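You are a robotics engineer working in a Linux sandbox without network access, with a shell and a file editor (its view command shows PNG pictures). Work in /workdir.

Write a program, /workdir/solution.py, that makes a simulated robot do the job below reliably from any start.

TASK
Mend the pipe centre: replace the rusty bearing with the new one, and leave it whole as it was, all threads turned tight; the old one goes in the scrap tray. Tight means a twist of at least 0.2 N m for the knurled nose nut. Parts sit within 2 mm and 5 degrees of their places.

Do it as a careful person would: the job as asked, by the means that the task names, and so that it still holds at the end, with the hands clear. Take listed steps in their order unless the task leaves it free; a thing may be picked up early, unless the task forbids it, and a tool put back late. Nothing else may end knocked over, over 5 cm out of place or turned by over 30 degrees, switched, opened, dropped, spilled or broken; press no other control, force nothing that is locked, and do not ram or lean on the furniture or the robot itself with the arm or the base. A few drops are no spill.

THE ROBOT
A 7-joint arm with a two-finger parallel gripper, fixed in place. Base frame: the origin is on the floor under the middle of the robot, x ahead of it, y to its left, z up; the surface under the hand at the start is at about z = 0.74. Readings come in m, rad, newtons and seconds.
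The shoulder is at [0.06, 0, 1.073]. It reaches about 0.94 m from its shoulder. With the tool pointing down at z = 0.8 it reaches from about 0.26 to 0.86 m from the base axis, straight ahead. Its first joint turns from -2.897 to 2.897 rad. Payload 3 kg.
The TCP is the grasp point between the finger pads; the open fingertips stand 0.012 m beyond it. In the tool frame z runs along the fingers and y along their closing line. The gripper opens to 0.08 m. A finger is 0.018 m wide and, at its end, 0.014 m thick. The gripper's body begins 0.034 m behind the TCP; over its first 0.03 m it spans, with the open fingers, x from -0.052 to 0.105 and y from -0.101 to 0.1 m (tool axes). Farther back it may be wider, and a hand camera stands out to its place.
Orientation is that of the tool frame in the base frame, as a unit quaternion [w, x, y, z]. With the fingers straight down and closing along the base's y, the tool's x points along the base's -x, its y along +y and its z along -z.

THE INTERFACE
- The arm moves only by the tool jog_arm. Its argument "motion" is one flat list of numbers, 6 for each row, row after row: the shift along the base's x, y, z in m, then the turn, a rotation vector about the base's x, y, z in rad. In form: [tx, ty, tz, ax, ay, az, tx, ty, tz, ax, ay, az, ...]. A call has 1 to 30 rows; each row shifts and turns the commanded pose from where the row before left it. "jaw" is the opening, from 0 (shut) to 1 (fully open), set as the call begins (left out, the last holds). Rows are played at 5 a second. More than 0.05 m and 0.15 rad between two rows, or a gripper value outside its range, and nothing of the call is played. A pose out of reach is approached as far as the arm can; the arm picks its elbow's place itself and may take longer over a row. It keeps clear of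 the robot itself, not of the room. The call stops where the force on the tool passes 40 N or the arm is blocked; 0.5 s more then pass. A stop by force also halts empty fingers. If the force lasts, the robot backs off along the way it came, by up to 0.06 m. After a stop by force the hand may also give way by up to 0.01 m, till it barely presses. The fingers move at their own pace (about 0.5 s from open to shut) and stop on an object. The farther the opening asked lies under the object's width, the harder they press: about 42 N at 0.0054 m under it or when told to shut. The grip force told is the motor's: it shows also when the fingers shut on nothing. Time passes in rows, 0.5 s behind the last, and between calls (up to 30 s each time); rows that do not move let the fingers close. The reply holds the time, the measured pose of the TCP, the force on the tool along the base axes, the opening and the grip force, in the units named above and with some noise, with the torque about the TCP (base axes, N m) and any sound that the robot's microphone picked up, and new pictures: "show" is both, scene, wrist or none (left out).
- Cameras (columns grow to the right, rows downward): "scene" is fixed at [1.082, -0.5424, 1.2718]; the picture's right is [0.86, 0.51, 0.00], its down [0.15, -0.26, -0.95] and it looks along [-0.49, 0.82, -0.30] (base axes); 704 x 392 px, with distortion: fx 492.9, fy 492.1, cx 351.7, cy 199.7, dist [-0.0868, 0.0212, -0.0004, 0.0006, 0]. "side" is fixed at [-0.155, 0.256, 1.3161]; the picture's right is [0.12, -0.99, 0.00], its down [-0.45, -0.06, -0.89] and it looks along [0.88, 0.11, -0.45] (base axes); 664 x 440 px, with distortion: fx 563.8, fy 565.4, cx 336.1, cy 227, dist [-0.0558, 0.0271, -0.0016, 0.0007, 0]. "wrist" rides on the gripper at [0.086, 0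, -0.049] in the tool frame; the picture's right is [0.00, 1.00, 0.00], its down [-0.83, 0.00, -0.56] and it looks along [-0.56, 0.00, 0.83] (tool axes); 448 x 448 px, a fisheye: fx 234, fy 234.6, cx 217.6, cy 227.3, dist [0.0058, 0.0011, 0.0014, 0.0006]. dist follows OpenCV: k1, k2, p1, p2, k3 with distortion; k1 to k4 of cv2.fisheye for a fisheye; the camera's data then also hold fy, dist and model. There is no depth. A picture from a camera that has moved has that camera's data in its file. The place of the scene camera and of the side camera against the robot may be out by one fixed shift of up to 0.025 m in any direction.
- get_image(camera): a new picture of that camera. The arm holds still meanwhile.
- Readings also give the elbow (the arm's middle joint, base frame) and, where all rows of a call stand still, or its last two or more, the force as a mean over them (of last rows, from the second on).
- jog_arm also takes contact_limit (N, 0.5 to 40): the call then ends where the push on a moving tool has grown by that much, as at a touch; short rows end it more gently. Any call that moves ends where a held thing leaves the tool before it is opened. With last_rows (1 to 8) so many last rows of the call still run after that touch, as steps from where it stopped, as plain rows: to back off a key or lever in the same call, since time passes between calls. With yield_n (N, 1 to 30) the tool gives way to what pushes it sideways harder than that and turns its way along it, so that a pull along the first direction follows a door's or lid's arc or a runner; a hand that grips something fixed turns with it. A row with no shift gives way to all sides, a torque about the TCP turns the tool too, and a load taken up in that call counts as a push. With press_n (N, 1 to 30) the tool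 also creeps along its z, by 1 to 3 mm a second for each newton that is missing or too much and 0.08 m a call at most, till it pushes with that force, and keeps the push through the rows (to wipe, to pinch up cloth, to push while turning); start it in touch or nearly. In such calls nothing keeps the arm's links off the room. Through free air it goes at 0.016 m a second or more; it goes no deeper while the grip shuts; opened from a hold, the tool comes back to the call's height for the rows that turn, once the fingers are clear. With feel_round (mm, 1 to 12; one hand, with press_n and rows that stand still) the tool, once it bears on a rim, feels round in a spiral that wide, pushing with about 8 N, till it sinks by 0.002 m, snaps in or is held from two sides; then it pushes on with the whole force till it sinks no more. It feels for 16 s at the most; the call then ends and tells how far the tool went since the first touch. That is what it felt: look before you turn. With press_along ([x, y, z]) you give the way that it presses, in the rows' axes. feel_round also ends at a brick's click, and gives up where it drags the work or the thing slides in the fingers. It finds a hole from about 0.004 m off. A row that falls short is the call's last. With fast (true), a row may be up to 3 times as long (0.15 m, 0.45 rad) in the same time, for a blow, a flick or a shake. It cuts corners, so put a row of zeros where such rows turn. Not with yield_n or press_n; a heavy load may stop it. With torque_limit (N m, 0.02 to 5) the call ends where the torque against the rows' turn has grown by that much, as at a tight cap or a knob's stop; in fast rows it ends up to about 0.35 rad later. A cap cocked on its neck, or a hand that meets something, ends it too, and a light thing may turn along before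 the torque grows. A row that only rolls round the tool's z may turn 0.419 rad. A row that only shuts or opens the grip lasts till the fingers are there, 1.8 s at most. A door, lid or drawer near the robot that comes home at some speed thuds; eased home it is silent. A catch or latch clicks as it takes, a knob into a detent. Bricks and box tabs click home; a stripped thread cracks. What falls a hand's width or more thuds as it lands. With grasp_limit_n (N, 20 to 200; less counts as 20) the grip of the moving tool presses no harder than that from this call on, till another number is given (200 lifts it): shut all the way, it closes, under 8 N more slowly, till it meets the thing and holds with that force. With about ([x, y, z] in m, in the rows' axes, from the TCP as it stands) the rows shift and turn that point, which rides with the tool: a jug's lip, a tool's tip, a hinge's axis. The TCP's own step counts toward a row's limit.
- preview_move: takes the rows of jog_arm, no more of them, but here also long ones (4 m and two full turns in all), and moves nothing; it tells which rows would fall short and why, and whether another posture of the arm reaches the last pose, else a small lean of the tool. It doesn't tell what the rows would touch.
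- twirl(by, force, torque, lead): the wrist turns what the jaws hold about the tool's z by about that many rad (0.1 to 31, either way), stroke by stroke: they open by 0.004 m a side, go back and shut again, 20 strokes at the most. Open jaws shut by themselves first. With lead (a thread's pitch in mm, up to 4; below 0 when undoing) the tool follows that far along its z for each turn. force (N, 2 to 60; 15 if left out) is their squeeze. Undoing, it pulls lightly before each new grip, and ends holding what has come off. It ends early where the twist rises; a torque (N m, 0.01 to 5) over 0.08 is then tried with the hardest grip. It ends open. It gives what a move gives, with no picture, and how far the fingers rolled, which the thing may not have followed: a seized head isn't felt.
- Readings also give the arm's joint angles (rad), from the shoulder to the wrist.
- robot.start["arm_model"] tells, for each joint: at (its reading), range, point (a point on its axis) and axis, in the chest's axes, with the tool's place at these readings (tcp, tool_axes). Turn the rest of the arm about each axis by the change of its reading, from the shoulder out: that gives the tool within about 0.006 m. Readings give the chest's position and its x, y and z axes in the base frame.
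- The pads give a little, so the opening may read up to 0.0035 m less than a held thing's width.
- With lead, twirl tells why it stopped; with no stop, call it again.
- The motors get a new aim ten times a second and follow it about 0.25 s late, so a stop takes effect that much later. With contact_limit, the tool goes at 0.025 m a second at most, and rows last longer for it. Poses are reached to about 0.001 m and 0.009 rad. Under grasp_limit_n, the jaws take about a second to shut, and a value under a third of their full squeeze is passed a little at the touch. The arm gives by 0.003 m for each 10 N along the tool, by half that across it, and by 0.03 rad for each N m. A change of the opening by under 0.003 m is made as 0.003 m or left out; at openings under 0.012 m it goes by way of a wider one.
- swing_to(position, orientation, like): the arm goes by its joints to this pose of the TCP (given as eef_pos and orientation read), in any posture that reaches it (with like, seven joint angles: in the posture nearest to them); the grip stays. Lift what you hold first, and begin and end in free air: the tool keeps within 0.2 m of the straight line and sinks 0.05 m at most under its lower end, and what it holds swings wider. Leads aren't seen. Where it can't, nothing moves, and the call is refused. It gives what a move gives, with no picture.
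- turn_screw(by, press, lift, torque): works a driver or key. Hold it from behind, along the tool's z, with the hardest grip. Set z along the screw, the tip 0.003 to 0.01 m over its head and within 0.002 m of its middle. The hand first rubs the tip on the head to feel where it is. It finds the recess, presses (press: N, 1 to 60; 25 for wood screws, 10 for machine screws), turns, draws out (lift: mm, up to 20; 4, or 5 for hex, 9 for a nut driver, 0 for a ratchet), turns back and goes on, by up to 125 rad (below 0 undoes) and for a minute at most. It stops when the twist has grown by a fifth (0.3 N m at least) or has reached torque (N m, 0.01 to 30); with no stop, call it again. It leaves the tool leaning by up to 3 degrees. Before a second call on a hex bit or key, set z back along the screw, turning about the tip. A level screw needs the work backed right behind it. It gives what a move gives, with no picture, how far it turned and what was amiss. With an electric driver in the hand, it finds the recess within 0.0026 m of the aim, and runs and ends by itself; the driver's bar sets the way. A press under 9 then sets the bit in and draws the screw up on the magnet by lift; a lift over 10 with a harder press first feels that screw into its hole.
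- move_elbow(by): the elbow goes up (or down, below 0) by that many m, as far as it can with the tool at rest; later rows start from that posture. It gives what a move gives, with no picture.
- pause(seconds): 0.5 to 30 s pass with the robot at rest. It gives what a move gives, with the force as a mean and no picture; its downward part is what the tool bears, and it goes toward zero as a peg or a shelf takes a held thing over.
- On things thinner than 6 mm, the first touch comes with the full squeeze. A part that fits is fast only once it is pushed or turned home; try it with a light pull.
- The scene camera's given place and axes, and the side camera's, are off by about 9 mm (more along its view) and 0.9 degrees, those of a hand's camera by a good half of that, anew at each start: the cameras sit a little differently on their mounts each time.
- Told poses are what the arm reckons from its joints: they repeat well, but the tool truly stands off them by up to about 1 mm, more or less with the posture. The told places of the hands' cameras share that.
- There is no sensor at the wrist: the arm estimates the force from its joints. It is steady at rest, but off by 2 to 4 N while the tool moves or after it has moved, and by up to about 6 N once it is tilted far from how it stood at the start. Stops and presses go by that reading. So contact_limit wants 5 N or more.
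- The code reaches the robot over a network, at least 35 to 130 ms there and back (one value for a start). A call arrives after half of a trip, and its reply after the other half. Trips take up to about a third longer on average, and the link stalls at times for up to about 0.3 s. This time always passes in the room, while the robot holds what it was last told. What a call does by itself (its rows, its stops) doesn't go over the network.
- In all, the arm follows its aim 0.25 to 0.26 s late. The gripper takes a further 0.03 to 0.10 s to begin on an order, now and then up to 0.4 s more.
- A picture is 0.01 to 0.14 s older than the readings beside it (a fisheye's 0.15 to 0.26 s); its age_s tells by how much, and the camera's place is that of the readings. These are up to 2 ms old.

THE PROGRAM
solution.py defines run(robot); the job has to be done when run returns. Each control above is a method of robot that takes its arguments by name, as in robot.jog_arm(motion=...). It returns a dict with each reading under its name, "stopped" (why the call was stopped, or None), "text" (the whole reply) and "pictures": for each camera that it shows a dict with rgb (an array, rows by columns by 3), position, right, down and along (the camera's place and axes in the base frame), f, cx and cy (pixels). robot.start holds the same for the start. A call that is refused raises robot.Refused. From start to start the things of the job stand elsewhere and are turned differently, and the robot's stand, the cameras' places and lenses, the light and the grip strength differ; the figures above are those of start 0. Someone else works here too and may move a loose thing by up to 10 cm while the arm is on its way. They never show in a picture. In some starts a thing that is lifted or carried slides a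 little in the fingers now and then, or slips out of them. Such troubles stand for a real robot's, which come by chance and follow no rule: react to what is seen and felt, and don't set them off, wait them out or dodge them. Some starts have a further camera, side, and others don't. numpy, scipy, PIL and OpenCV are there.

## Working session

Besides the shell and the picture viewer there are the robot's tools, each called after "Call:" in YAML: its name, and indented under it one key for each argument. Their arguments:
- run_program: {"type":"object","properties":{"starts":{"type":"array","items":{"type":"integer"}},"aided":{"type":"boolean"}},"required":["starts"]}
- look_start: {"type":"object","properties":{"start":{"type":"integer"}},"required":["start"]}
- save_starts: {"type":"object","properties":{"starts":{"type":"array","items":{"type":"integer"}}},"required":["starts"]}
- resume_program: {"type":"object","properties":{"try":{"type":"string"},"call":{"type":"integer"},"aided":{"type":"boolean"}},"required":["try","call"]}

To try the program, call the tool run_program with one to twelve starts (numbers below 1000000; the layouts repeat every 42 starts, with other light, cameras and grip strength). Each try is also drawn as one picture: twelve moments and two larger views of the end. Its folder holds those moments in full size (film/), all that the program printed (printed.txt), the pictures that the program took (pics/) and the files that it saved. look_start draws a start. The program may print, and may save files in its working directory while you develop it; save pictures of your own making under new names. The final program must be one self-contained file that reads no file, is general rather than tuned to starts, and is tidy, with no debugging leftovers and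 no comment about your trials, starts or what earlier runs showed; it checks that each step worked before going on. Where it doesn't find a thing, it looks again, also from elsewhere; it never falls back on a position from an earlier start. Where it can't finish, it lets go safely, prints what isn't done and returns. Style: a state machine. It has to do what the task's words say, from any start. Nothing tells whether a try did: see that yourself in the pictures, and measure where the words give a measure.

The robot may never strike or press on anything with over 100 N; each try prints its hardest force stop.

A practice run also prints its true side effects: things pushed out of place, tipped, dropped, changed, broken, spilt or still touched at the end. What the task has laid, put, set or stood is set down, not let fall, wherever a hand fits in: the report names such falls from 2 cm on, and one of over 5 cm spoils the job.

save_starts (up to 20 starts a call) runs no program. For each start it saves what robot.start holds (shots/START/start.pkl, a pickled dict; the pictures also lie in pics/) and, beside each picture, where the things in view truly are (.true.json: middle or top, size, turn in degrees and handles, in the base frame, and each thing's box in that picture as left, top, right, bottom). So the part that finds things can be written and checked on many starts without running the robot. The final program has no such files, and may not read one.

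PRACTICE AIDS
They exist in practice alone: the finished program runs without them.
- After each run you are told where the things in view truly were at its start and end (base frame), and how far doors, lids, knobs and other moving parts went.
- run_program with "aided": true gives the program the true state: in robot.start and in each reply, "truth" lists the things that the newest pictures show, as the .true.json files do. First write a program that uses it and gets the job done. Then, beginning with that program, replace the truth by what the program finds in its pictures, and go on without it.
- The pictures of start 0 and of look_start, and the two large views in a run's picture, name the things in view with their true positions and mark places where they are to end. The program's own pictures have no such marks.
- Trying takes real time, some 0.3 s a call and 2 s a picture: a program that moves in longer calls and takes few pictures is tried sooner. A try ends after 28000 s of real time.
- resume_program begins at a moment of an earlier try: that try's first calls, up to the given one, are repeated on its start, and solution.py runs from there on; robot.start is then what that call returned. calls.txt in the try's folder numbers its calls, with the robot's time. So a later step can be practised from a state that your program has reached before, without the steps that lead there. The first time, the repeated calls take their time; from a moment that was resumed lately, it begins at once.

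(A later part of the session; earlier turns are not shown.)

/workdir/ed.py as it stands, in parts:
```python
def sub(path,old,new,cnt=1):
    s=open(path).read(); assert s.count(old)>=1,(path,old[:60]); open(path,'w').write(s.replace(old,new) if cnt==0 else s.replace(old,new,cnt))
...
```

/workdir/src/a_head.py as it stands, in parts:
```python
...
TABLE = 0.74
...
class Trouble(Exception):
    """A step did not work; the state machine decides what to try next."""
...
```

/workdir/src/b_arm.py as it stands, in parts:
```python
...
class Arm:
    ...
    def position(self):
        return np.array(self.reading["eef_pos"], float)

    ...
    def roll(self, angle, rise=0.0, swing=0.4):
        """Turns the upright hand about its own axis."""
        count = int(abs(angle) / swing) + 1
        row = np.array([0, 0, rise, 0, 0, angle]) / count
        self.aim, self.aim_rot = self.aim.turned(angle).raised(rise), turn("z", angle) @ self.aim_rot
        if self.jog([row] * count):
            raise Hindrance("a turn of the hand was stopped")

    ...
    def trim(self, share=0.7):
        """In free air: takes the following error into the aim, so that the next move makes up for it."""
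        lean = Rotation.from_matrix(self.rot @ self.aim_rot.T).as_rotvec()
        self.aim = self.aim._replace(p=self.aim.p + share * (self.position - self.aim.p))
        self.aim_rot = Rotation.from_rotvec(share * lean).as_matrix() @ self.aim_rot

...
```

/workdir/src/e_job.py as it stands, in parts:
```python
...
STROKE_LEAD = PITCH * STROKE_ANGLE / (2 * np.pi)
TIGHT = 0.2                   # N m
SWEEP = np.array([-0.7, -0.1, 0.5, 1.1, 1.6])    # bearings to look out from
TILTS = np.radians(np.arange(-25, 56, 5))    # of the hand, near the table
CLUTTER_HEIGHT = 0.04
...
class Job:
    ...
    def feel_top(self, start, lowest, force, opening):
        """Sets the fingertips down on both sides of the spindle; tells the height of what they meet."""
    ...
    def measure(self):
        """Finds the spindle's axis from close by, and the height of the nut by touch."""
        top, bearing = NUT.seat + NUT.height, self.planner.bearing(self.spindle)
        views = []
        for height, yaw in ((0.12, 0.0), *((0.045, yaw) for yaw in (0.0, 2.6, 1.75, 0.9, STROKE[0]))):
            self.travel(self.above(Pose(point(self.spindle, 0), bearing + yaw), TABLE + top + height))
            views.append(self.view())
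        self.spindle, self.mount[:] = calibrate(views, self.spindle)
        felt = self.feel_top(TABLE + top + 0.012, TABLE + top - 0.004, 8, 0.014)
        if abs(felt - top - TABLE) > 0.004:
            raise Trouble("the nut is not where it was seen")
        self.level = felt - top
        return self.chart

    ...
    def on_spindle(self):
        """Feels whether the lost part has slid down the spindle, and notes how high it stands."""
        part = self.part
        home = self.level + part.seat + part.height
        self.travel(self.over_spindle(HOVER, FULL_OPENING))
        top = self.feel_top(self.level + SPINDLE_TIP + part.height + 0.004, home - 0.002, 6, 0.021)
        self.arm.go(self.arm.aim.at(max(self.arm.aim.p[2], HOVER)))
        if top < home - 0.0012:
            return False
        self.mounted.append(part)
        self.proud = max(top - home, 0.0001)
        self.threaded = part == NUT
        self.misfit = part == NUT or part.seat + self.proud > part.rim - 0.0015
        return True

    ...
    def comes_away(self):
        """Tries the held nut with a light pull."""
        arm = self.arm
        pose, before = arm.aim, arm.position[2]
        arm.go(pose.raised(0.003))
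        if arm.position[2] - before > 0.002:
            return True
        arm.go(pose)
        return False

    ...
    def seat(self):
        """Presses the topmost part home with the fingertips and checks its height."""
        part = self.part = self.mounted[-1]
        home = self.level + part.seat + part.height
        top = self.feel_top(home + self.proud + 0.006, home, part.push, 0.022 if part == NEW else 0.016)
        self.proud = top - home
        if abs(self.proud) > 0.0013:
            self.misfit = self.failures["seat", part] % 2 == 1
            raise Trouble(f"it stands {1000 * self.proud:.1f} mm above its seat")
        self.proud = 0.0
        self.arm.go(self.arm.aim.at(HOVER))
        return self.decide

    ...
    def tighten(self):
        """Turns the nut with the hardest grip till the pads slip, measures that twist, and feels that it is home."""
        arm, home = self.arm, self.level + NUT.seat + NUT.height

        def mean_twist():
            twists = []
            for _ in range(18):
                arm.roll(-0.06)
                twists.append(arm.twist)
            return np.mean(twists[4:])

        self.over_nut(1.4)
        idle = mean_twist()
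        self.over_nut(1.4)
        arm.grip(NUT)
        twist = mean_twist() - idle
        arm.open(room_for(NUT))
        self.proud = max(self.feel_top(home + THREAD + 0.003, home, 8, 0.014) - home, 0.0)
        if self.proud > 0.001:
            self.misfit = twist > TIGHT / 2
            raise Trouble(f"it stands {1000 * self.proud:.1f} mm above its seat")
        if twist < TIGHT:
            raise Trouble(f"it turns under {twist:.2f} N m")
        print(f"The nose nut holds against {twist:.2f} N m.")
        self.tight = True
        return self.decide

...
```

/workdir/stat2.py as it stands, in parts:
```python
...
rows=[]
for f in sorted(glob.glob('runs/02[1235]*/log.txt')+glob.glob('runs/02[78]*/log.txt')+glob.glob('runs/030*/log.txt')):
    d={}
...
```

```bash
cd /workdir && cp -r src src_bak7 2>/dev/null; cat ed.py | head -20; python3 - <<'E'
from ed import *
sub(J,'''        felt = self.feel_top(TABLE + top + 0.012, TABLE + top - 0.004, 8, 0.014)
        if abs(felt - top - TABLE) > 0.004:
            raise Trouble("the nut is not where it was seen")
        self.level = felt - top
''','''        levels = []
        for yaw in (2.2, 0.3):
            self.arm.roll(bearing + yaw - self.arm.aim.yaw)
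            self.arm.trim()
            levels.append(self.feel_top(TABLE + top + 0.012, TABLE + top - 0.004, 8, 0.014) - top)
        if any(abs(level - TABLE) > 0.004 for level in levels):
            raise Trouble("the nut is not where it was seen")
        self.level = np.mean(levels)
''')
sub(J,'''"""Finds the spindle's axis from close by, and the height of the nut by touch."""''','''"""Finds the spindle's axis from close by, and the height of the nut by touch, with the hand turned two ways."""''')
sub(J,'''        if arm.position[2] - before > 0.002:
            return True''','''        if arm.position[2] - before > 0.0006:
            return True''')
sub(J,'''        if abs(self.proud) > 0.0013:''','''        if abs(self.proud) > SEATED:''')
sub(J,'''        if self.proud > 0.001:
''','''        if self.proud > SEATED:
''')
sub(J,'''        if top < home - 0.0012:''','''        if top < home - SEATED:''')
sub(J,'''TIGHT = 0.2                   # N m
''','''TIGHT = 0.2                   # N m
SEATED = 0.002                # how far from its place a part may sit
''')
E
grep -n "SEATED" src/e_job.py; awk 'length>120' src/[a-e]_*.py; cat build.sh
```

```text
def sub(path,old,new,cnt=1):
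    s=open(path).read(); assert s.count(old)>=1,(path,old[:60]); open(path,'w').write(s.replace(old,new) if cnt==0 else s.replace(old,new,cnt))
def between(path,a,b,new):
    s=open(path).read(); i=s.index(a); j=s.index(b,i) if b else len(s); open(path,'w').write(s[:i]+new+s[j:])
H,A,C,D,J,V=['/workdir/src/%s.py'%n for n in('a_head','b_arm','c_plan','d_vision','e_job','dev')]
9:SEATED = 0.002                # how far from its place a part may sit
415:        if top < home - SEATED:
670:        if abs(self.proud) > SEATED:
720:        if self.proud > SEATED:
#!/bin/bash
# build.sh final | dev | truth [hook.py]
cd /workdir
cat src/a_head.py src/b_arm.py src/c_plan.py $(ls src/d_*.py 2>/dev/null) src/e_job.py > solution.py
if [ "$1" != final ]; then
  cat src/dev.py >> solution.py
  [ "$1" = truth ] && echo "USE_TRUTH=True" >> solution.py || echo "USE_TRUTH=False" >> solution.py
  [ -n "$2" ] && cat $2 >> solution.py
fi
python3 -c "import ast;ast.parse(open('solution.py').read())" && wc -l solution.py
```

```bash
cd /workdir && grep -l 'lvl -1.1\|lvl -0.7\|lvl 0.5' runs/0[12]*/log.txt; ./build.sh dev
```

```text
runs/017_start58/log.txt
runs/017_start70/log.txt
runs/018_start84/log.txt
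runs/018_start98/log.txt
runs/020_start84/log.txt
runs/021_start86/log.txt
1632 solution.py
```

Call:
run_program:
  starts: [222,155,58,70,84,98]
  aided: true

```text
start 222: the program ran to its end; ended at 885 s after 654 calls; force stops 1, the hardest at 40 N; side effects: none; picture: runs/032_start222/film.png
truly, at the start (base frame, m): new bearing middle [0.237, 0.82, 0.746], turned 52.0 degrees; centre cone middle [0.417, 0.559, 0.802], turned -45.0 degrees; retaining collar middle [0.417, 0.559, 0.828], turned -45.0 degrees; knurled nose nut middle [0.417, 0.559, 0.838], turned -45.0 degrees; centre scrap top [0.554, 0.355, 0.744], turned -10.0 degrees
truly, at the end (base frame, m): new bearing middle [0.417, 0.559, 0.79], turned 17.0 degrees; centre cone middle [0.417, 0.559, 0.802], turned -105.0 degrees; retaining collar middle [0.417, 0.559, 0.828], turned -52.0 degrees; knurled nose nut middle [0.417, 0.559, 0.838], turned 155.0 degrees; rusty bearing middle [0.551, 0.357, 0.75], turned -81.0 degrees; centre scrap top [0.554, 0.355, 0.744], turned -10.0 degrees; leaflet middle [0.558, 0.791, 0.873], turned -50.0 degrees; scrap tray middle [0.554, 0.355, 0.752], turned -10.0 degrees
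#586 tighten, nose nut: it turns under 0.19 N m
#652 The nose nut holds against 0.27 N m.
#654 Done: the pipe centre is mended.

start 155: the program ran to its end; ended at 993 s after 682 calls; force stops 0; side effects: none; picture: runs/032_start155/film.png
truly, at the start (base frame, m): new bearing middle [0.375, 0.589, 0.746], turned 173.0 degrees; centre cone middle [0.523, 0.523, 0.802], turned -45.0 degrees; retaining collar middle [0.523, 0.523, 0.828], turned -45.0 degrees; knurled nose nut middle [0.523, 0.523, 0.838], turned -45.0 degrees; centre scrap top [0.587, 0.306, 0.744], turned -29.0 degrees; scrap tray middle [0.587, 0.306, 0.752], turned -29.0 degrees
truly, at the end (base frame, m): new bearing middle [0.523, 0.523, 0.79], turned 175.0 degrees; centre cone middle [0.524, 0.523, 0.802], turned -41.0 degrees; retaining collar middle [0.523, 0.524, 0.828], turned 35.0 degrees; knurled nose nut middle [0.523, 0.523, 0.838], turned 113.0 degrees; rusty bearing middle [0.584, 0.31, 0.75], turned -74.0 degrees; centre scrap top [0.587, 0.306, 0.744], turned -29.0 degrees; leaflet middle [0.649, 0.765, 0.873], turned -31.0 degrees; scrap tray middle [0.587, 0.306, 0.752], turned -29.0 degrees
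#140 park, collar: it slipped out of the fingers
#375 fetch, cone: it slipped out of the fingers
#412 park, cone: it is not where it should lie
#680 The nose nut holds against 0.27 N m.
#682 Done: the pipe centre is mended.

start 58: the program ran to its end; ended at 780 s after 559 calls; force stops 0; side effects: none; picture: runs/032_start58/film.png
truly, at the start (base frame, m): new bearing middle [0.425, 0.675, 0.746], turned -120.0 degrees; centre cone middle [0.559, 0.488, 0.802], turned -45.0 degrees; retaining collar middle [0.559, 0.488, 0.828], turned -45.0 degrees; knurled nose nut middle [0.559, 0.488, 0.838], turned -45.0 degrees; centre scrap top [0.85, 0.311, 0.744], turned -7.0 degrees
truly, at the end (base frame, m): new bearing middle [0.559, 0.488, 0.79], turned -123.0 degrees; centre cone middle [0.559, 0.488, 0.802], turned -45.0 degrees; retaining collar middle [0.559, 0.488, 0.828], turned -92.0 degrees; knurled nose nut middle [0.559, 0.488, 0.838], turned -38.0 degrees; rusty bearing middle [0.851, 0.315, 0.75], turned 22.0 degrees; centre scrap top [0.85, 0.311, 0.744], turned -7.0 degrees; leaflet middle [0.702, 0.713, 0.873], turned -55.0 degrees; scrap tray middle [0.85, 0.311, 0.752], turned -7.0 degrees
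#557 The nose nut holds against 0.20 N m.
#559 Done: the pipe centre is mended.

start 70: the program ran to its end; ended at 891 s after 613 calls; force stops 0; side effects: none; picture: runs/032_start70/film.png
truly, at the start (base frame, m): new bearing middle [0.368, 0.713, 0.746], turned -30.0 degrees; centre cone middle [0.417, 0.629, 0.802], turned -45.0 degrees; retaining collar middle [0.417, 0.629, 0.828], turned -45.0 degrees; knurled nose nut middle [0.417, 0.629, 0.838], turned -45.0 degrees; centre scrap top [0.475, 0.402, 0.744], turned -48.0 degrees
truly, at the end (base frame, m): new bearing middle [0.417, 0.63, 0.79], turned -39.0 degrees; centre cone middle [0.417, 0.63, 0.802], turned -31.0 degrees; retaining collar middle [0.417, 0.629, 0.828], turned -79.0 degrees; knurled nose nut middle [0.417, 0.629, 0.838], turned -111.0 degrees; rusty bearing middle [0.471, 0.406, 0.75], turned -150.0 degrees; centre scrap top [0.475, 0.402, 0.744], turned -48.0 degrees; leaflet middle [0.566, 0.751, 0.873], turned -38.0 degrees; scrap tray middle [0.475, 0.402, 0.752], turned -48.0 degrees
#121 park, nose nut: it slipped out of the fingers
#248 fetch_awkward, new bearing: the jaws shut to 0 mm, which is not the new bearing
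#611 The nose nut holds against 0.30 N m.
#613 Done: the pipe centre is mended.

start 84: the program ran to its end; ended at 814 s after 566 calls; force stops 0; side effects: none; picture: runs/032_start84/film.png
truly, at the start (base frame, m): new bearing middle [0.606, 0.56, 0.746], turned -14.0 degrees; centre cone middle [0.488, 0.559, 0.802], turned -45.0 degrees; retaining collar middle [0.488, 0.559, 0.828], turned -45.0 degrees; knurled nose nut middle [0.488, 0.559, 0.838], turned -45.0 degrees; centre scrap top [0.63, 0.408, 0.744], turned -16.0 degrees
truly, at the end (base frame, m): new bearing middle [0.488, 0.559, 0.79], turned -52.0 degrees; centre cone middle [0.488, 0.559, 0.802], turned -60.0 degrees; retaining collar middle [0.488, 0.559, 0.828], turned -79.0 degrees; knurled nose nut middle [0.488, 0.559, 0.838], turned -130.0 degrees; rusty bearing middle [0.632, 0.407, 0.75], turned 14.0 degrees; centre scrap top [0.63, 0.408, 0.744], turned -16.0 degrees; scrap tray middle [0.63, 0.408, 0.752], turned -16.0 degrees; leaflet middle [0.737, 0.723, 0.873], turned -34.0 degrees
#180 park, small bearing: it slipped out of the fingers
#564 The nose nut holds against 0.22 N m.
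#566 Done: the pipe centre is mended.

start 98: the program ran to its end; ended at 811 s after 560 calls; force stops 0; side effects: none; picture: runs/032_start98/film.png
truly, at the start (base frame, m): new bearing middle [0.399, 0.577, 0.746], turned -27.0 degrees; centre cone middle [0.523, 0.594, 0.802], turned -45.0 degrees; retaining collar middle [0.523, 0.594, 0.828], turned -45.0 degrees; knurled nose nut middle [0.523, 0.594, 0.838], turned -45.0 degrees; centre scrap top [0.609, 0.364, 0.744], turned -23.0 degrees
truly, at the end (base frame, m): new bearing middle [0.523, 0.594, 0.79], turned -19.0 degrees; centre cone middle [0.523, 0.594, 0.802], turned -45.0 degrees; retaining collar middle [0.523, 0.593, 0.828], turned -63.0 degrees; knurled nose nut middle [0.523, 0.594, 0.838], turned -36.0 degrees; rusty bearing middle [0.606, 0.367, 0.75], turned -109.0 degrees; centre scrap top [0.609, 0.364, 0.744], turned -23.0 degrees; leaflet middle [0.686, 0.826, 0.873], turned -42.0 degrees; scrap tray middle [0.609, 0.364, 0.752], turned -23.0 degrees
#558 The nose nut holds against 0.23 N m.
#560 Done: the pipe centre is mended.
```

```bash
cd /workdir && sed -i "s#glob.glob('runs/02\[1235\]\*/log.txt')+glob.glob('runs/02\[78\]\*/log.txt')+glob.glob('runs/030\*/log.txt')#glob.glob('runs/032*/log.txt')#" stat2.py && python3 stat2.py | tail -6 | sed 's/np.float64//g'; grep -h -o 'lvl [-0-9.]*' runs/032*/log.txt | tr '\n' ' '; echo; grep -n -B4 -A3 'passed 40\|passes 40\|40 N' runs/032_start222/log.txt | cut -c1-230 | head -30; grep -h comes_away runs/032_start222/log.txt | cut -c1-130
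```

```text
032_start222 [-1.5 -0.5  0.  -0.8 -1.1 -1.  -1. ] yaws [(0.3), (1.3), (2.4), (0.8), (-0.3), (0.5), (0.3)] el 0.07 r 0.66
032_start98 [-1.2 -1.  -1.2 -1.1 -1.1 -1.3 -1.1] yaws [(0.3), (1.8), (2.4), (0.8), (2.4), (0.5), (0.3)] el 0.07 r 0.75
032_start155 [-1.  -0.5 -0.4 -0.6 -0.5 -0.7 -0.5] yaws [(0.3), (1.3), (0.3), (1.8), (2.4), (2.4), (0.3)] el 0.08 r 0.70
032_start84 [-0.6 -0.4 -0.5 -0.5 -0.6 -0.6 -0.7] yaws [(0.3), (2.4), (0.8), (-0.3), (1.3), (-0.3), (0.3)] el 0.09 r 0.70
032_start58 [-0.5 -0.2 -0.4 -0.2 -0.4 -0.5 -0.4] yaws [(0.3), (0.8), (2.4), (0.8), (2.4), (-0.3), (0.3)] el -0.01 r 0.70
032_start70 [0.4 0.3 0.6 0.5 0.5 0.2 0.4] yaws [(0.3), (1.3), (2.4), (0.8), (-0.8), (0.8), (0.3)] el 0.07 r 0.72
lvl -0.8 lvl -1.1 lvl -0.5 lvl 0.3 lvl -0.6 lvl -1.1 
381-368 t537 attempt.seat.feel_top.lower[small] n6 p0.4154,0.5583,0.8316 e-0.2,-0.3,5.4 y1.793(+0.004) t0.002 F-1,0,1.3 T-0.26 w16.1 g0 el+0.01 {'contact_limit': 8} stopped in row 6: the force on the tool changed by as much as was
382-369 t538 attempt.seat.feel_top.lower[small] n4 p0.4155,0.5582,0.8316 e-0.1,-0.4,5.4 y1.793(+0.004) t0.002 F-0,-0,1.9 T-0.29 w16.1 g0 el+0.01 {'contact_limit': 8} stopped in row 4: the force on the tool changed by as much as wa
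383-370 t539 attempt.seat.feel_top.press[small] n3 p0.4155,0.5583,0.8316 e-0.1,-0.3,4.0 y1.793(+0.004) t0.001 F-2,-3,9.2 T-0.28 w16.3 g0 el+0.01  
384-371 t541 attempt.seat.feel_top.press[small] n3 p0.4155,0.5582,0.8315 e0.4,0.2,7.9 y1.792(+0.002) t-0.001 F-2,-4,16.1 T-0.28 w16.3 g1 el+0.01  
385:372 t542 attempt.seat.feel_top.press[small] n3 p0.4156,0.5580,0.8296 e0.9,0.8,10.0 y1.793(+0.004) t0.001 F-3,-5,23.2 T-0.08 w16.1 g0 el+0.01  stopped in row 3: the force on the tool passed its limit at 40 N (the readings are f
386-373 t543 attempt.seat.feel_top.press[small] n3 p0.4157,0.5580,0.8296 e0.7,1.0,4.0 y1.792(-0.002) t-0.001 F0,0,9.0 T-0.06 w16.0 g0 el+0.01  
387-374 t544 attempt.seat.feel_top.press[small] n3 p0.4158,0.5580,0.8295 e0.7,1.0,7.9 y1.793(-0.000) t-0.002 F-1,-3,16.6 T0.00 w16.3 g0 el+0.01  
388-375 t545 attempt.seat.feel_top.press[small] n3 p0.4158,0.5580,0.8295 e1.0,1.6,11.9 y1.793(-0.000) t-0.005 F-3,-4,23.5 T-0.02 w16.3 g0 el+0.01  
95 t154 attempt.unscrew.comes_away[nose] n1 p0.4164,0.5595,0.8530 e0.7,0.9,-0.8 y3.869(+0.015) t0.003 F5,4,-3.5 T-0.15 w24.7 g37 e
96 t155 attempt.unscrew.comes_away[nose] n1 p0.4164,0.5595,0.8530 e0.7,0.9,2.2 y3.869(+0.015) t0.003 F3,2,2.1 T-0.14 w24.7 g37 el-
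103 t166 attempt.unscrew.comes_away[nose] n1 p0.4168,0.5596,0.8529 e1.1,1.0,-1.7 y3.865(+0.012) t0.003 F5,2,-4.2 T-0.09 w25.0 g37 
104 t166 attempt.unscrew.comes_away[nose] n1 p0.4168,0.5596,0.8529 e1.1,1.0,1.3 y3.865(+0.012) t0.003 F4,0,1.6 T-0.10 w25.0 g37 el
111 t177 attempt.unscrew.comes_away[nose] n1 p0.4170,0.5596,0.8545 e1.3,1.0,-0.9 y3.867(+0.014) t0.004 F6,6,-4.4 T-0.12 w25.0 g37 
112 t178 attempt.unscrew.comes_away[nose] n1 p0.4170,0.5596,0.8545 e1.3,1.0,2.1 y3.867(+0.014) t0.004 F5,4,0.9 T-0.13 w25.0 g37 el
119 t189 attempt.unscrew.comes_away[nose] n1 p0.4167,0.5599,0.8555 e0.9,1.3,-0.0 y3.865(+0.012) t-0.001 F1,1,0.8 T-0.19 w24.6 g37 
471 t669 attempt.start_nut.comes_away[nose] n1 p0.4171,0.5585,0.8513 e0.0,0.0,-3.0 y-0.243(+0.004) t-0.006 F2,3,-6.1 T-0.28 w24.8 
472 t670 attempt.start_nut.comes_away[nose] n1 p0.4171,0.5585,0.8513 e0.0,0.0,0.0 y-0.243(+0.004) t-0.006 F-0,1,-0.9 T-0.28 w24.8 
```

```bash
cd /workdir && awk '$1>=368 && $1<=440 || /^ |^###/' runs/032_start155/log.txt | sed -n '/^368/,/^440/p' | cut -c1-190 | grep -v 'travel\|look.rest' | head -60
```

```text
368 t532 attempt.fetch.grip.rest[cone] n1 p0.3435,0.4439,0.7658 e0.3,0.1,0.1 y2.568(-0.006) t-0.004 F1,2,1.0 T-0.10 w57.7 g52 el+0.04 {'jaw': 0.0} 
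369 t534 attempt.fetch.open.rest[cone] n1 p0.3436,0.4439,0.7658 e0.4,0.1,0.1 y2.568(-0.006) t-0.004 F1,2,0.6 T-0.05 w79.5 g0 el+0.04 {'jaw': 1.0} 
370 t534 attempt.fetch[cone] n1 p0.3433,0.4439,0.7690 e0.1,0.1,0.3 y2.568(-0.006) t-0.004 F0,1,0.1 T-0.11 w79.5 g0 el+0.04  
371 t536 attempt.fetch.roll[cone] n4 p0.3429,0.4443,0.7693 e-0.3,0.5,0.6 y4.154(+0.010) t-0.001 F0,2,-0.2 T-0.10 w79.5 g0 el-0.02  
372 t537 attempt.fetch[cone] n3 p0.3434,0.4443,0.7657 e0.2,0.5,0.0 y4.143(-0.001) t-0.001 F0,1,-0.5 T-0.04 w79.5 g0 el-0.02  
373 t538 attempt.fetch.take_hold.grip.rest[cone] n1 p0.3434,0.4442,0.7658 e0.2,0.4,0.1 y4.143(-0.001) t-0.001 F0,1,-0.3 T-0.02 w57.7 g52 el-0.02 {'jaw': 0.0} 
374 t539 attempt.fetch.take_hold.grip.rest[cone] n1 p0.3434,0.4442,0.7658 e0.2,0.4,0.1 y4.143(-0.001) t-0.001 F0,1,-0.1 T-0.04 w57.7 g52 el-0.02 {'jaw': 0.0} 
375 t541 attempt.fetch[cone] n6 p0.3433,0.4441,0.8821 e0.1,0.3,-0.1 y4.145(+0.001) t-0.003 F1,1,-1.1 T-0.33 w0.0 g40 el-0.01  stopped in row 6: the held thing left the tool; the commanded po
### fetch, cone: it slipped out of the fingers
376 t542 attempt.back_off.open.rest[cone] n1 p0.3431,0.4441,0.8824 e-0.2,0.0,0.3 y4.145(+0.000) t-0.002 F0,1,-0.5 T-0.25 w79.9 g0 el-0.01 {'jaw': 1.0} 
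377 t543 attempt.back_off[cone] n1 p0.3430,0.4439,0.8849 e-0.3,-0.2,-0.1 y4.145(+0.000) t-0.002 F1,1,1.2 T-0.06 w79.9 g0 el-0.01  
378 t544 attempt.search.open.rest[cone] n1 p0.3430,0.4439,0.8850 e-0.3,-0.2,0.0 y4.145(+0.000) t-0.002 F1,1,1.1 T-0.08 w79.9 g0 el-0.01 {'jaw': 1.0} 
   examine 1 cone 0.95 err [0.3 2.1] floor 0.003 lean 180 way -15  
   examine 1 cone 0.70 err [ -28.7 -211.9] floor 0.000 lean 26 way 199  
   examine 1 cone 0.95 err [0.3 2.1] floor 0.003 lean 180 way 7  
   examine 1 cone 0.95 err [0.3 2.1] floor 0.003 lean 180 way -15  
   examine 3 cone 0.83 err [0.3 0.1] floor 0.000 lean 180 way -15 rival 0.55 {'centre': [0.42, 0.407, 0.76], 'yaw': 170.0, 'tilt': 180}
391 t587 attempt.fetch_awkward.open.rest[cone] n1 p0.4198,0.4087,0.8756 e-0.1,-0.2,0.3 y1.110(-0.000) t0.002 F-0,2,-1.1 T-0.09 w75.9 g0 el+0.02 {'jaw': 0.95} 
394 t593 attempt.fetch_awkward[cone] n4 p0.4213,0.4074,0.8043 e0.5,0.4,-0.5 y2.881(-0.001) t-0.087 F1,1,-0.5 T-0.18 w75.9 g0 el-0.01  
395 t594 attempt.fetch_awkward.descend[cone] n1 p0.4211,0.4072,0.8096 e0.3,0.2,-0.2 y2.881(-0.001) t-0.085 F0,2,-0.3 T-0.11 w75.9 g0 el-0.01  
396 t596 attempt.fetch_awkward.descend.lower[cone] n12 p0.4208,0.4072,0.7748 e-0.0,0.2,0.0 y2.881(-0.001) t-0.085 F1,1,0.8 T0.07 w75.9 g0 el-0.01 {'contact_limit': 10} 
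397 t598 attempt.fetch_awkward.take_hold.grip.rest[cone] n1 p0.4208,0.4072,0.7749 e-0.0,0.2,0.1 y2.881(-0.001) t-0.085 F1,1,0.8 T0.10 w57.7 g52 el-0.01 {'jaw': 0.0} 
398 t599 attempt.fetch_awkward.take_hold.grip.rest[cone] n1 p0.4208,0.4072,0.7749 e-0.0,0.2,0.1 y2.881(-0.001) t-0.085 F1,1,0.8 T0.10 w57.7 g53 el-0.01 {'jaw': 0.0} 
399 t600 attempt.fetch_awkward[cone] n4 p0.4212,0.4071,0.8052 e0.4,0.1,0.4 y2.881(-0.001) t-0.085 F1,0,-5.0 T-0.15 w57.7 g52 el-0.01  
400 t602 attempt.fetch_awkward[cone] n4 p0.4211,0.4064,0.8750 e0.3,-0.6,0.0 y2.883(+0.001) t-0.087 F-1,1,-5.2 T-0.03 w57.7 g52 el-0.01  
403 t606 attempt.park.set_down[cone] n4 p0.3704,0.5471,0.8133 e0.2,-0.1,-0.2 y2.869(+0.001) t0.960 F-0,2,-3.5 T-0.32 w57.7 g52 el+0.11  
404 t609 attempt.park.set_down.lower[cone] n11 p0.3703,0.5473,0.7817 e0.1,0.1,0.2 y2.869(+0.001) t0.960 F-1,1,-4.0 T0.15 w57.7 g52 el+0.11 {'contact_limit': 8} 
405 t612 attempt.park.set_down.lower[cone] n9 p0.3703,0.5475,0.7746 e0.1,0.3,5.1 y2.870(+0.002) t0.961 F-1,1,-3.1 T-0.18 w57.7 g52 el+0.11 {'contact_limit': 8} stopped in row 9: the force on
406 t613 attempt.park.set_down.lower[cone] n4 p0.3704,0.5475,0.7746 e0.2,0.3,5.1 y2.870(+0.002) t0.961 F-2,1,-2.8 T-0.07 w57.7 g52 el+0.11 {'contact_limit': 8} stopped in row 4: the force on
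407 t614 attempt.park.set_down.relax[cone] n1 p0.3707,0.5475,0.7746 e0.3,0.0,0.0 y2.870(+0.002) t0.961 F-1,1,-3.7 T-0.05 w57.7 g52 el+0.11  
408 t614 attempt.park.set_down.open.rest[cone] n1 p0.3707,0.5476,0.7748 e0.3,0.1,0.2 y2.870(+0.002) t0.961 F-2,1,-0.8 T-0.20 w79.5 g0 el+0.11 {'jaw': 1.0} 
409 t616 attempt.park[cone] n3 p0.3705,0.5472,0.8754 e0.3,0.0,0.4 y2.870(+0.002) t0.960 F0,1,-0.1 T-0.20 w79.5 g0 el+0.10  
   spot cone err None None  {'centre': [0.382, 0.541, 0.767], 'tilt': 120}
   spot cone err None None  {'centre': [0.382, 0.541, 0.767], 'tilt': 120}
### park, cone: it is not where it should lie
413 t621 attempt.back_off.open.rest[cone] n1 p0.3838,0.5437,0.8754 e0.1,-0.1,0.0 y1.825(+0.005) t0.007 F0,1,0.1 T-0.07 w79.5 g0 el+0.01 {'jaw': 1.0} 
414 t622 attempt.back_off[cone] n1 p0.3838,0.5435,0.8847 e0.1,-0.3,-0.3 y1.825(+0.005) t-0.003 F-0,1,-0.6 T-0.14 w79.5 g0 el+0.01  
415 t622 attempt.search.open.rest[cone] n1 p0.3837,0.5435,0.8847 e0.0,-0.3,-0.3 y1.825(+0.005) t-0.004 F-0,1,-0.4 T-0.14 w79.5 g0 el+0.01 {'jaw': 1.0} 
   examine 1 cone 0.87 err [ 0.8 -1.3] floor 0.000 lean 117 way -11  
   examine 1 cone 0.73 err [175.8  -8.3] floor 0.015 lean 109 way 4  
   examine 1 cone 0.87 err [ 0.8 -1.3] floor 0.000 lean 117 way -11  
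   examine 1 cone 0.72 err [255.8 108.7] floor 0.003 lean 149 way 86  
   examine 1 cone 0.72 err [172.8  12.7] floor 0.005 lean 115 way 60  
   examine 3 cone 0.82 err [ 0.8 -1.3] floor 0.000 lean 117 way 345 rival 0.36 {'centre': [0.382, 0.541, 0.767], 'yaw': 162.0, 'tilt': 120}
428 t663 attempt.fetch_awkward.open.rest[cone] n1 p0.3839,0.5400,0.8756 e0.3,0.1,0.2 y0.769(-0.001) t-0.001 F1,2,-0.1 T-0.03 w75.5 g0 el+0.04 {'jaw': 0.95} 
431 t669 attempt.fetch_awkward[cone] n4 p0.3772,0.5420,0.8068 e0.7,0.6,0.6 y2.864(+0.000) t-0.261 F-0,1,0.4 T-0.18 w75.5 g0 el-0.05  
432 t670 attempt.fetch_awkward.descend[cone] n1 p0.3768,0.5416,0.8111 e0.3,0.2,-0.1 y2.865(+0.000) t-0.261 F-0,1,-0.1 T-0.05 w75.5 g0 el-0.05  
433 t673 attempt.fetch_awkward.descend.lower[cone] n12 p0.3766,0.5418,0.7768 e0.1,0.4,0.6 y2.865(+0.000) t-0.261 F1,1,0.8 T-0.10 w75.5 g0 el-0.05 {'contact_limit': 10} 
434 t674 attempt.fetch_awkward.take_hold.grip.rest[cone] n1 p0.3765,0.5415,0.7769 e0.0,0.1,0.7 y2.864(+0.000) t-0.259 F1,1,0.9 T-0.08 w57.7 g52 el-0.05 {'jaw': 0.0} 
435 t675 attempt.fetch_awkward.take_hold.grip.rest[cone] n1 p0.3765,0.5416,0.7769 e0.0,0.2,0.7 y2.864(+0.000) t-0.259 F1,1,0.9 T-0.10 w57.7 g52 el-0.05 {'jaw': 0.0} 
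436 t676 attempt.fetch_awkward[cone] n4 p0.3766,0.5418,0.8065 e0.1,0.4,0.3 y2.864(+0.000) t-0.261 F-0,1,-5.2 T0.01 w57.7 g52 el-0.05  
437 t678 attempt.fetch_awkward[cone] n4 p0.3770,0.5413,0.8756 e0.5,-0.1,0.6 y2.865(+0.000) t-0.261 F0,0,-4.5 T-0.13 w57.7 g52 el-0.04  
440 t683 attempt.park.set_down[cone] n4 p0.3702,0.5466,0.8119 e-0.6,-0.4,-0.0 y2.872(+0.005) t0.960 F-0,1,-3.4 T-0.06 w57.7 g52 el+0.10  
```

```bash
cd /workdir && ./build.sh final && rm -rf src_bak7 && cp -r src src_bak7 && md5sum solution.py && awk 'length>120' solution.py | wc -l && grep -n -i 'truth\|open(\|pickle\|start [0-9]\|trial\|debug\|TODO' solution.py | grep -v 'arm.open\|def open' ; python3 -m pyflakes solution.py 2>&1 | head -5; cat src/c_plan.py
```

```text
1571 solution.py
47b297a35753d4fc25320f7b5be2ac67  solution.py
0
python3.13: No module named pyflakes
# ---------------------------------------------------------------- keeping clear of things


class Place(NamedTuple):
    """Where a thing stands on the table."""
    xy: np.ndarray
    yaw: float

    def to_base(self, points):
        return points @ turn("z", self.yaw).T + point(self.xy, TABLE)

    def covers(self, xy, size):
        """Whether the point lies on the thing, which is of this length and width."""
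        return (np.abs(turn("z", -self.yaw)[:2, :2] @ (xy - self.xy)) < np.array(size[:2]) / 2).all()


def lattice(*sides):
    """Points that fill a box, given as (from, to, count) for each axis."""
    return np.stack(np.meshgrid(*(np.linspace(*side) for side in sides)), -1).reshape(-1, len(sides))


def outline(length, width, z, count=4):
    """Points along the sides of a level rectangle."""
    points = lattice((-length / 2, length / 2, count + 1), (-width / 2, width / 2, count), (z, z, 1))
    return points[(np.abs(points[:, :2]) > (length / 2 - 1e-6, width / 2 - 1e-6)).any(1)]


def disc(xy, radius, z):
    return np.vstack([RIM, RIM / 2, 0 * UP]) * radius + point(xy, z)


def leaflet_points():
    width, depth, height = LEAFLET_SIZE
    x, side, up = lattice((-width / 2, width / 2, 29), (-depth / 2, depth / 2, 2), (0, 1, 20)).T
    return np.c_[x, side + up * (LEAFLET_RIDGE - side), up * height]


def hand_boxes(opening, held):
    """The hand as boxes in the tool frame, each from one corner to the other; the fingers come first."""
    tips, roots = opening / 2 + 0.016, opening / 2 + 0.027
    load = held.radius if held else 0.0105
    return np.array([[(-load, -tips, -0.008), (load, tips, held.hold if held else FINGERTIP)],
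                     [(-0.0105, -roots, -PALM), (0.0105, roots, -0.008)],
                     [(-0.032, -0.103, -0.105), (0.032, 0.103, -PALM)],
                     [(0.03, -0.022, -0.095), (0.105, 0.022, -PALM)],
                     [(-0.052, -0.03, -0.1), (-0.03, 0.03, -0.045)]])


def distance_to_rod(points, a, b):
    share = np.clip((points - a) @ (b - a) / np.dot(b - a, b - a), 0, 1)
    return np.linalg.norm(points - a - share[:, None] * (b - a), axis=1).min()


class Planner:
    """Picks postures and ways that are within reach and clear of the things on the table."""
    SCANT, AMPLE = 0.002, 0.025    # gaps

    def __init__(self, start):
        self.shoulder = np.array(start["chest position"]) + start["arm_model"]["point"][1]

    def bearing(self, p):
        return float(np.arctan2(p[1] - self.shoulder[1], p[0] - self.shoulder[0]))

    def polar(self, bearing, distance, z):
        return point(self.shoulder[:2] + distance * heading(bearing), z)

    def posture(self, pose):
        """With the elbow up: the elbow, the wrist, the direction of the forearm, and the reach to spare."""
        axis = pose.rot[:, 2]
        head = pose.p - WRIST_TO_TCP * axis
        along = outward = point(heading(self.bearing(head)), 0)
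        for _ in range(3):
            across = unit(along - (along @ axis) * axis)
            wrist = head - WRIST_OFFSET * across * np.sign(across @ outward)
            out, rise = span(wrist, self.shoulder), wrist[2] - self.shoulder[2]
            far = np.hypot(out, rise)
            bend = np.arccos(np.clip((FOREARM ** 2 + far ** 2 - UPPER_ARM ** 2) / (2 * FOREARM * far), -1, 1))
            chord, along = (point(np.cos(slope) * heading(self.bearing(wrist)), np.sin(slope))
                            for slope in np.arctan2(rise, out) - bend - np.array([0, FOREARM_CRANK]))
        return wrist - FOREARM * chord, wrist, along, UPPER_ARM + FOREARM - far

    def spare(self, pose):
        return self.posture(pose)[-1]

    def wrist_bend(self, pose):
        """The angle between forearm and hand; below zero, the hand is bent back."""
        _, wrist, along, _ = self.posture(pose)
        axis = pose.rot[:, 2]
        return np.arctan2(along @ unit(pose.p - WRIST_TO_TCP * axis - wrist), along @ axis)

    def clearance(self, pose, obstacles, opening, held=None):
        """The least gap between the robot and the obstacles or the table, counted up to AMPLE."""
        elbow, wrist, along, spare = self.posture(pose)
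        if spare < 0.003 or self.wrist_bend(pose) < LEAST_BEND:
            return min(spare, 0.0) - 0.05
        rot, boxes = pose.rot, hand_boxes(opening, held)
        middles, halves = boxes.mean(1), (boxes[:, 1] - boxes[:, 0]) / 2
        lowest = pose.p[2] + middles[2:] @ rot[2] - halves[2:] @ np.abs(rot[2])
        local = (obstacles - pose.p) @ rot
        outside = np.abs(local[np.linalg.norm(local, axis=1) < 0.2] - middles[:, None]) - halves[:, None]
        gaps = np.linalg.norm(np.maximum(outside, 0), axis=2) + np.minimum(outside.max(2), 0)
        axis = rot[:, 2]
        hinge = unit(np.cross(along, axis))
        return min(self.AMPLE, gaps.min(initial=1.0), 2 * (lowest.min() - TABLE),
                   distance_to_rod(obstacles, pose.p - 0.14 * axis, pose.p - 0.22 * axis) - 0.07,
                   distance_to_rod(obstacles, wrist, pose.p - WRIST_TO_TCP * axis) - 0.06,
                   distance_to_rod(obstacles, wrist - 0.075 * hinge, wrist + 0.075 * hinge) - 0.058,
                   distance_to_rod(obstacles, wrist, wrist - 0.38 * along) - 0.06,
                   np.linalg.norm(obstacles - elbow, axis=1).min() - 0.135)

    def yaws(self, xy, step=np.pi / 12):
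        """The turns that the hand can have over a place."""
        return self.bearing(xy) - np.arange(np.ceil(ROLL_RANGE[0] / step), ROLL_RANGE[1] / step) * step

    def best(self, choices, obstacles, opening, yaw, held=None, grace=0.0):
        """Of the choices, each a list of poses, the one that is clear, upright and near the given yaw; or None.

        A first pose that the hand will feel its way to may be nearer by grace: the robot is slimmer than its model.
        """
        def merit(poses):
            first = self.clearance(poses[0], obstacles, opening, held)
            if first + grace <= self.SCANT:
                return -np.inf
            rest = min((self.clearance(pose, obstacles, opening, held) for pose in poses[1:]), default=self.AMPLE)
            roll = self.bearing(poses[0].p) - poses[0].yaw
            strain = max(0.0, abs(roll - np.mean(ROLL_RANGE)) - 1.6) + 4 * max(0.0, 0.4 - self.wrist_bend(poses[0]))
            room = min(first, rest) + min(self.spare(poses[0]), 0.01)
            worth = room - 0.012 * abs(poses[0].tilt) - 0.003 * strain - 0.001 * abs(poses[0].yaw - yaw)
            return worth if rest > self.SCANT else -np.inf

        merits = [merit(poses) for poses in choices]
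        return choices[int(np.argmax(merits))] if merits and max(merits) > -np.inf else None

    def drawn_in(self, pose, by):
        return pose._replace(p=pose.p - by * point(heading(self.bearing(pose.p)), 0))

    def within_reach(self, pose, spare=0.003):
        """The pose, drawn towards the shoulder till it has so much reach to spare."""
        while self.spare(pose) <= spare:
            pose = self.drawn_in(pose, 0.005)
        return pose

    def way(self, start, goal, obstacles, opening, held):
        """Poses that lead to the goal: up, across and down, at the least height that is clear."""
        def gap(poses):
            gaps = [self.AMPLE]
            for a, b in zip(poses, poses[1:]):
                count = int(np.linalg.norm(b.p - a.p) / 0.015 + abs(b.yaw - a.yaw) / 0.15) + 3
                gaps += [self.clearance(a.towards(b, s), obstacles, opening, held) for s in np.linspace(0, 1, count)]
            return min(gaps)

        enough = min(0.012, gap([start, start]) - 0.002, gap([goal, goal]) - 0.002)
        ways, top = [], max(start.p[2], goal.p[2])
        for z in [top] + [z for z in TABLE + np.array([0.16, 0.21, 0.27, 0.34, 0.41]) if z > top]:
            over_start, over_goal = self.within_reach(start.at(z)), self.within_reach(goal.at(z))
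            for count, inward, spare in ((0, 0.0, 0.0), (1, 0.0, 0.003), (1, 0.06, 0.003), (5, 0.0, 0.025)):
                between = [over_start.towards(over_goal, (index + 0.5) / count) for index in range(count)]
                between = [self.within_reach(self.drawn_in(pose, inward), spare) for pose in between]
                poses = [start, over_start, *between, over_goal, goal]
                ways.append((gap(poses), poses[1:]))
                if ways[-1][0] >= enough:
                    return ways[-1][1]
        return max(ways, key=lambda way: way[0])[1]
```

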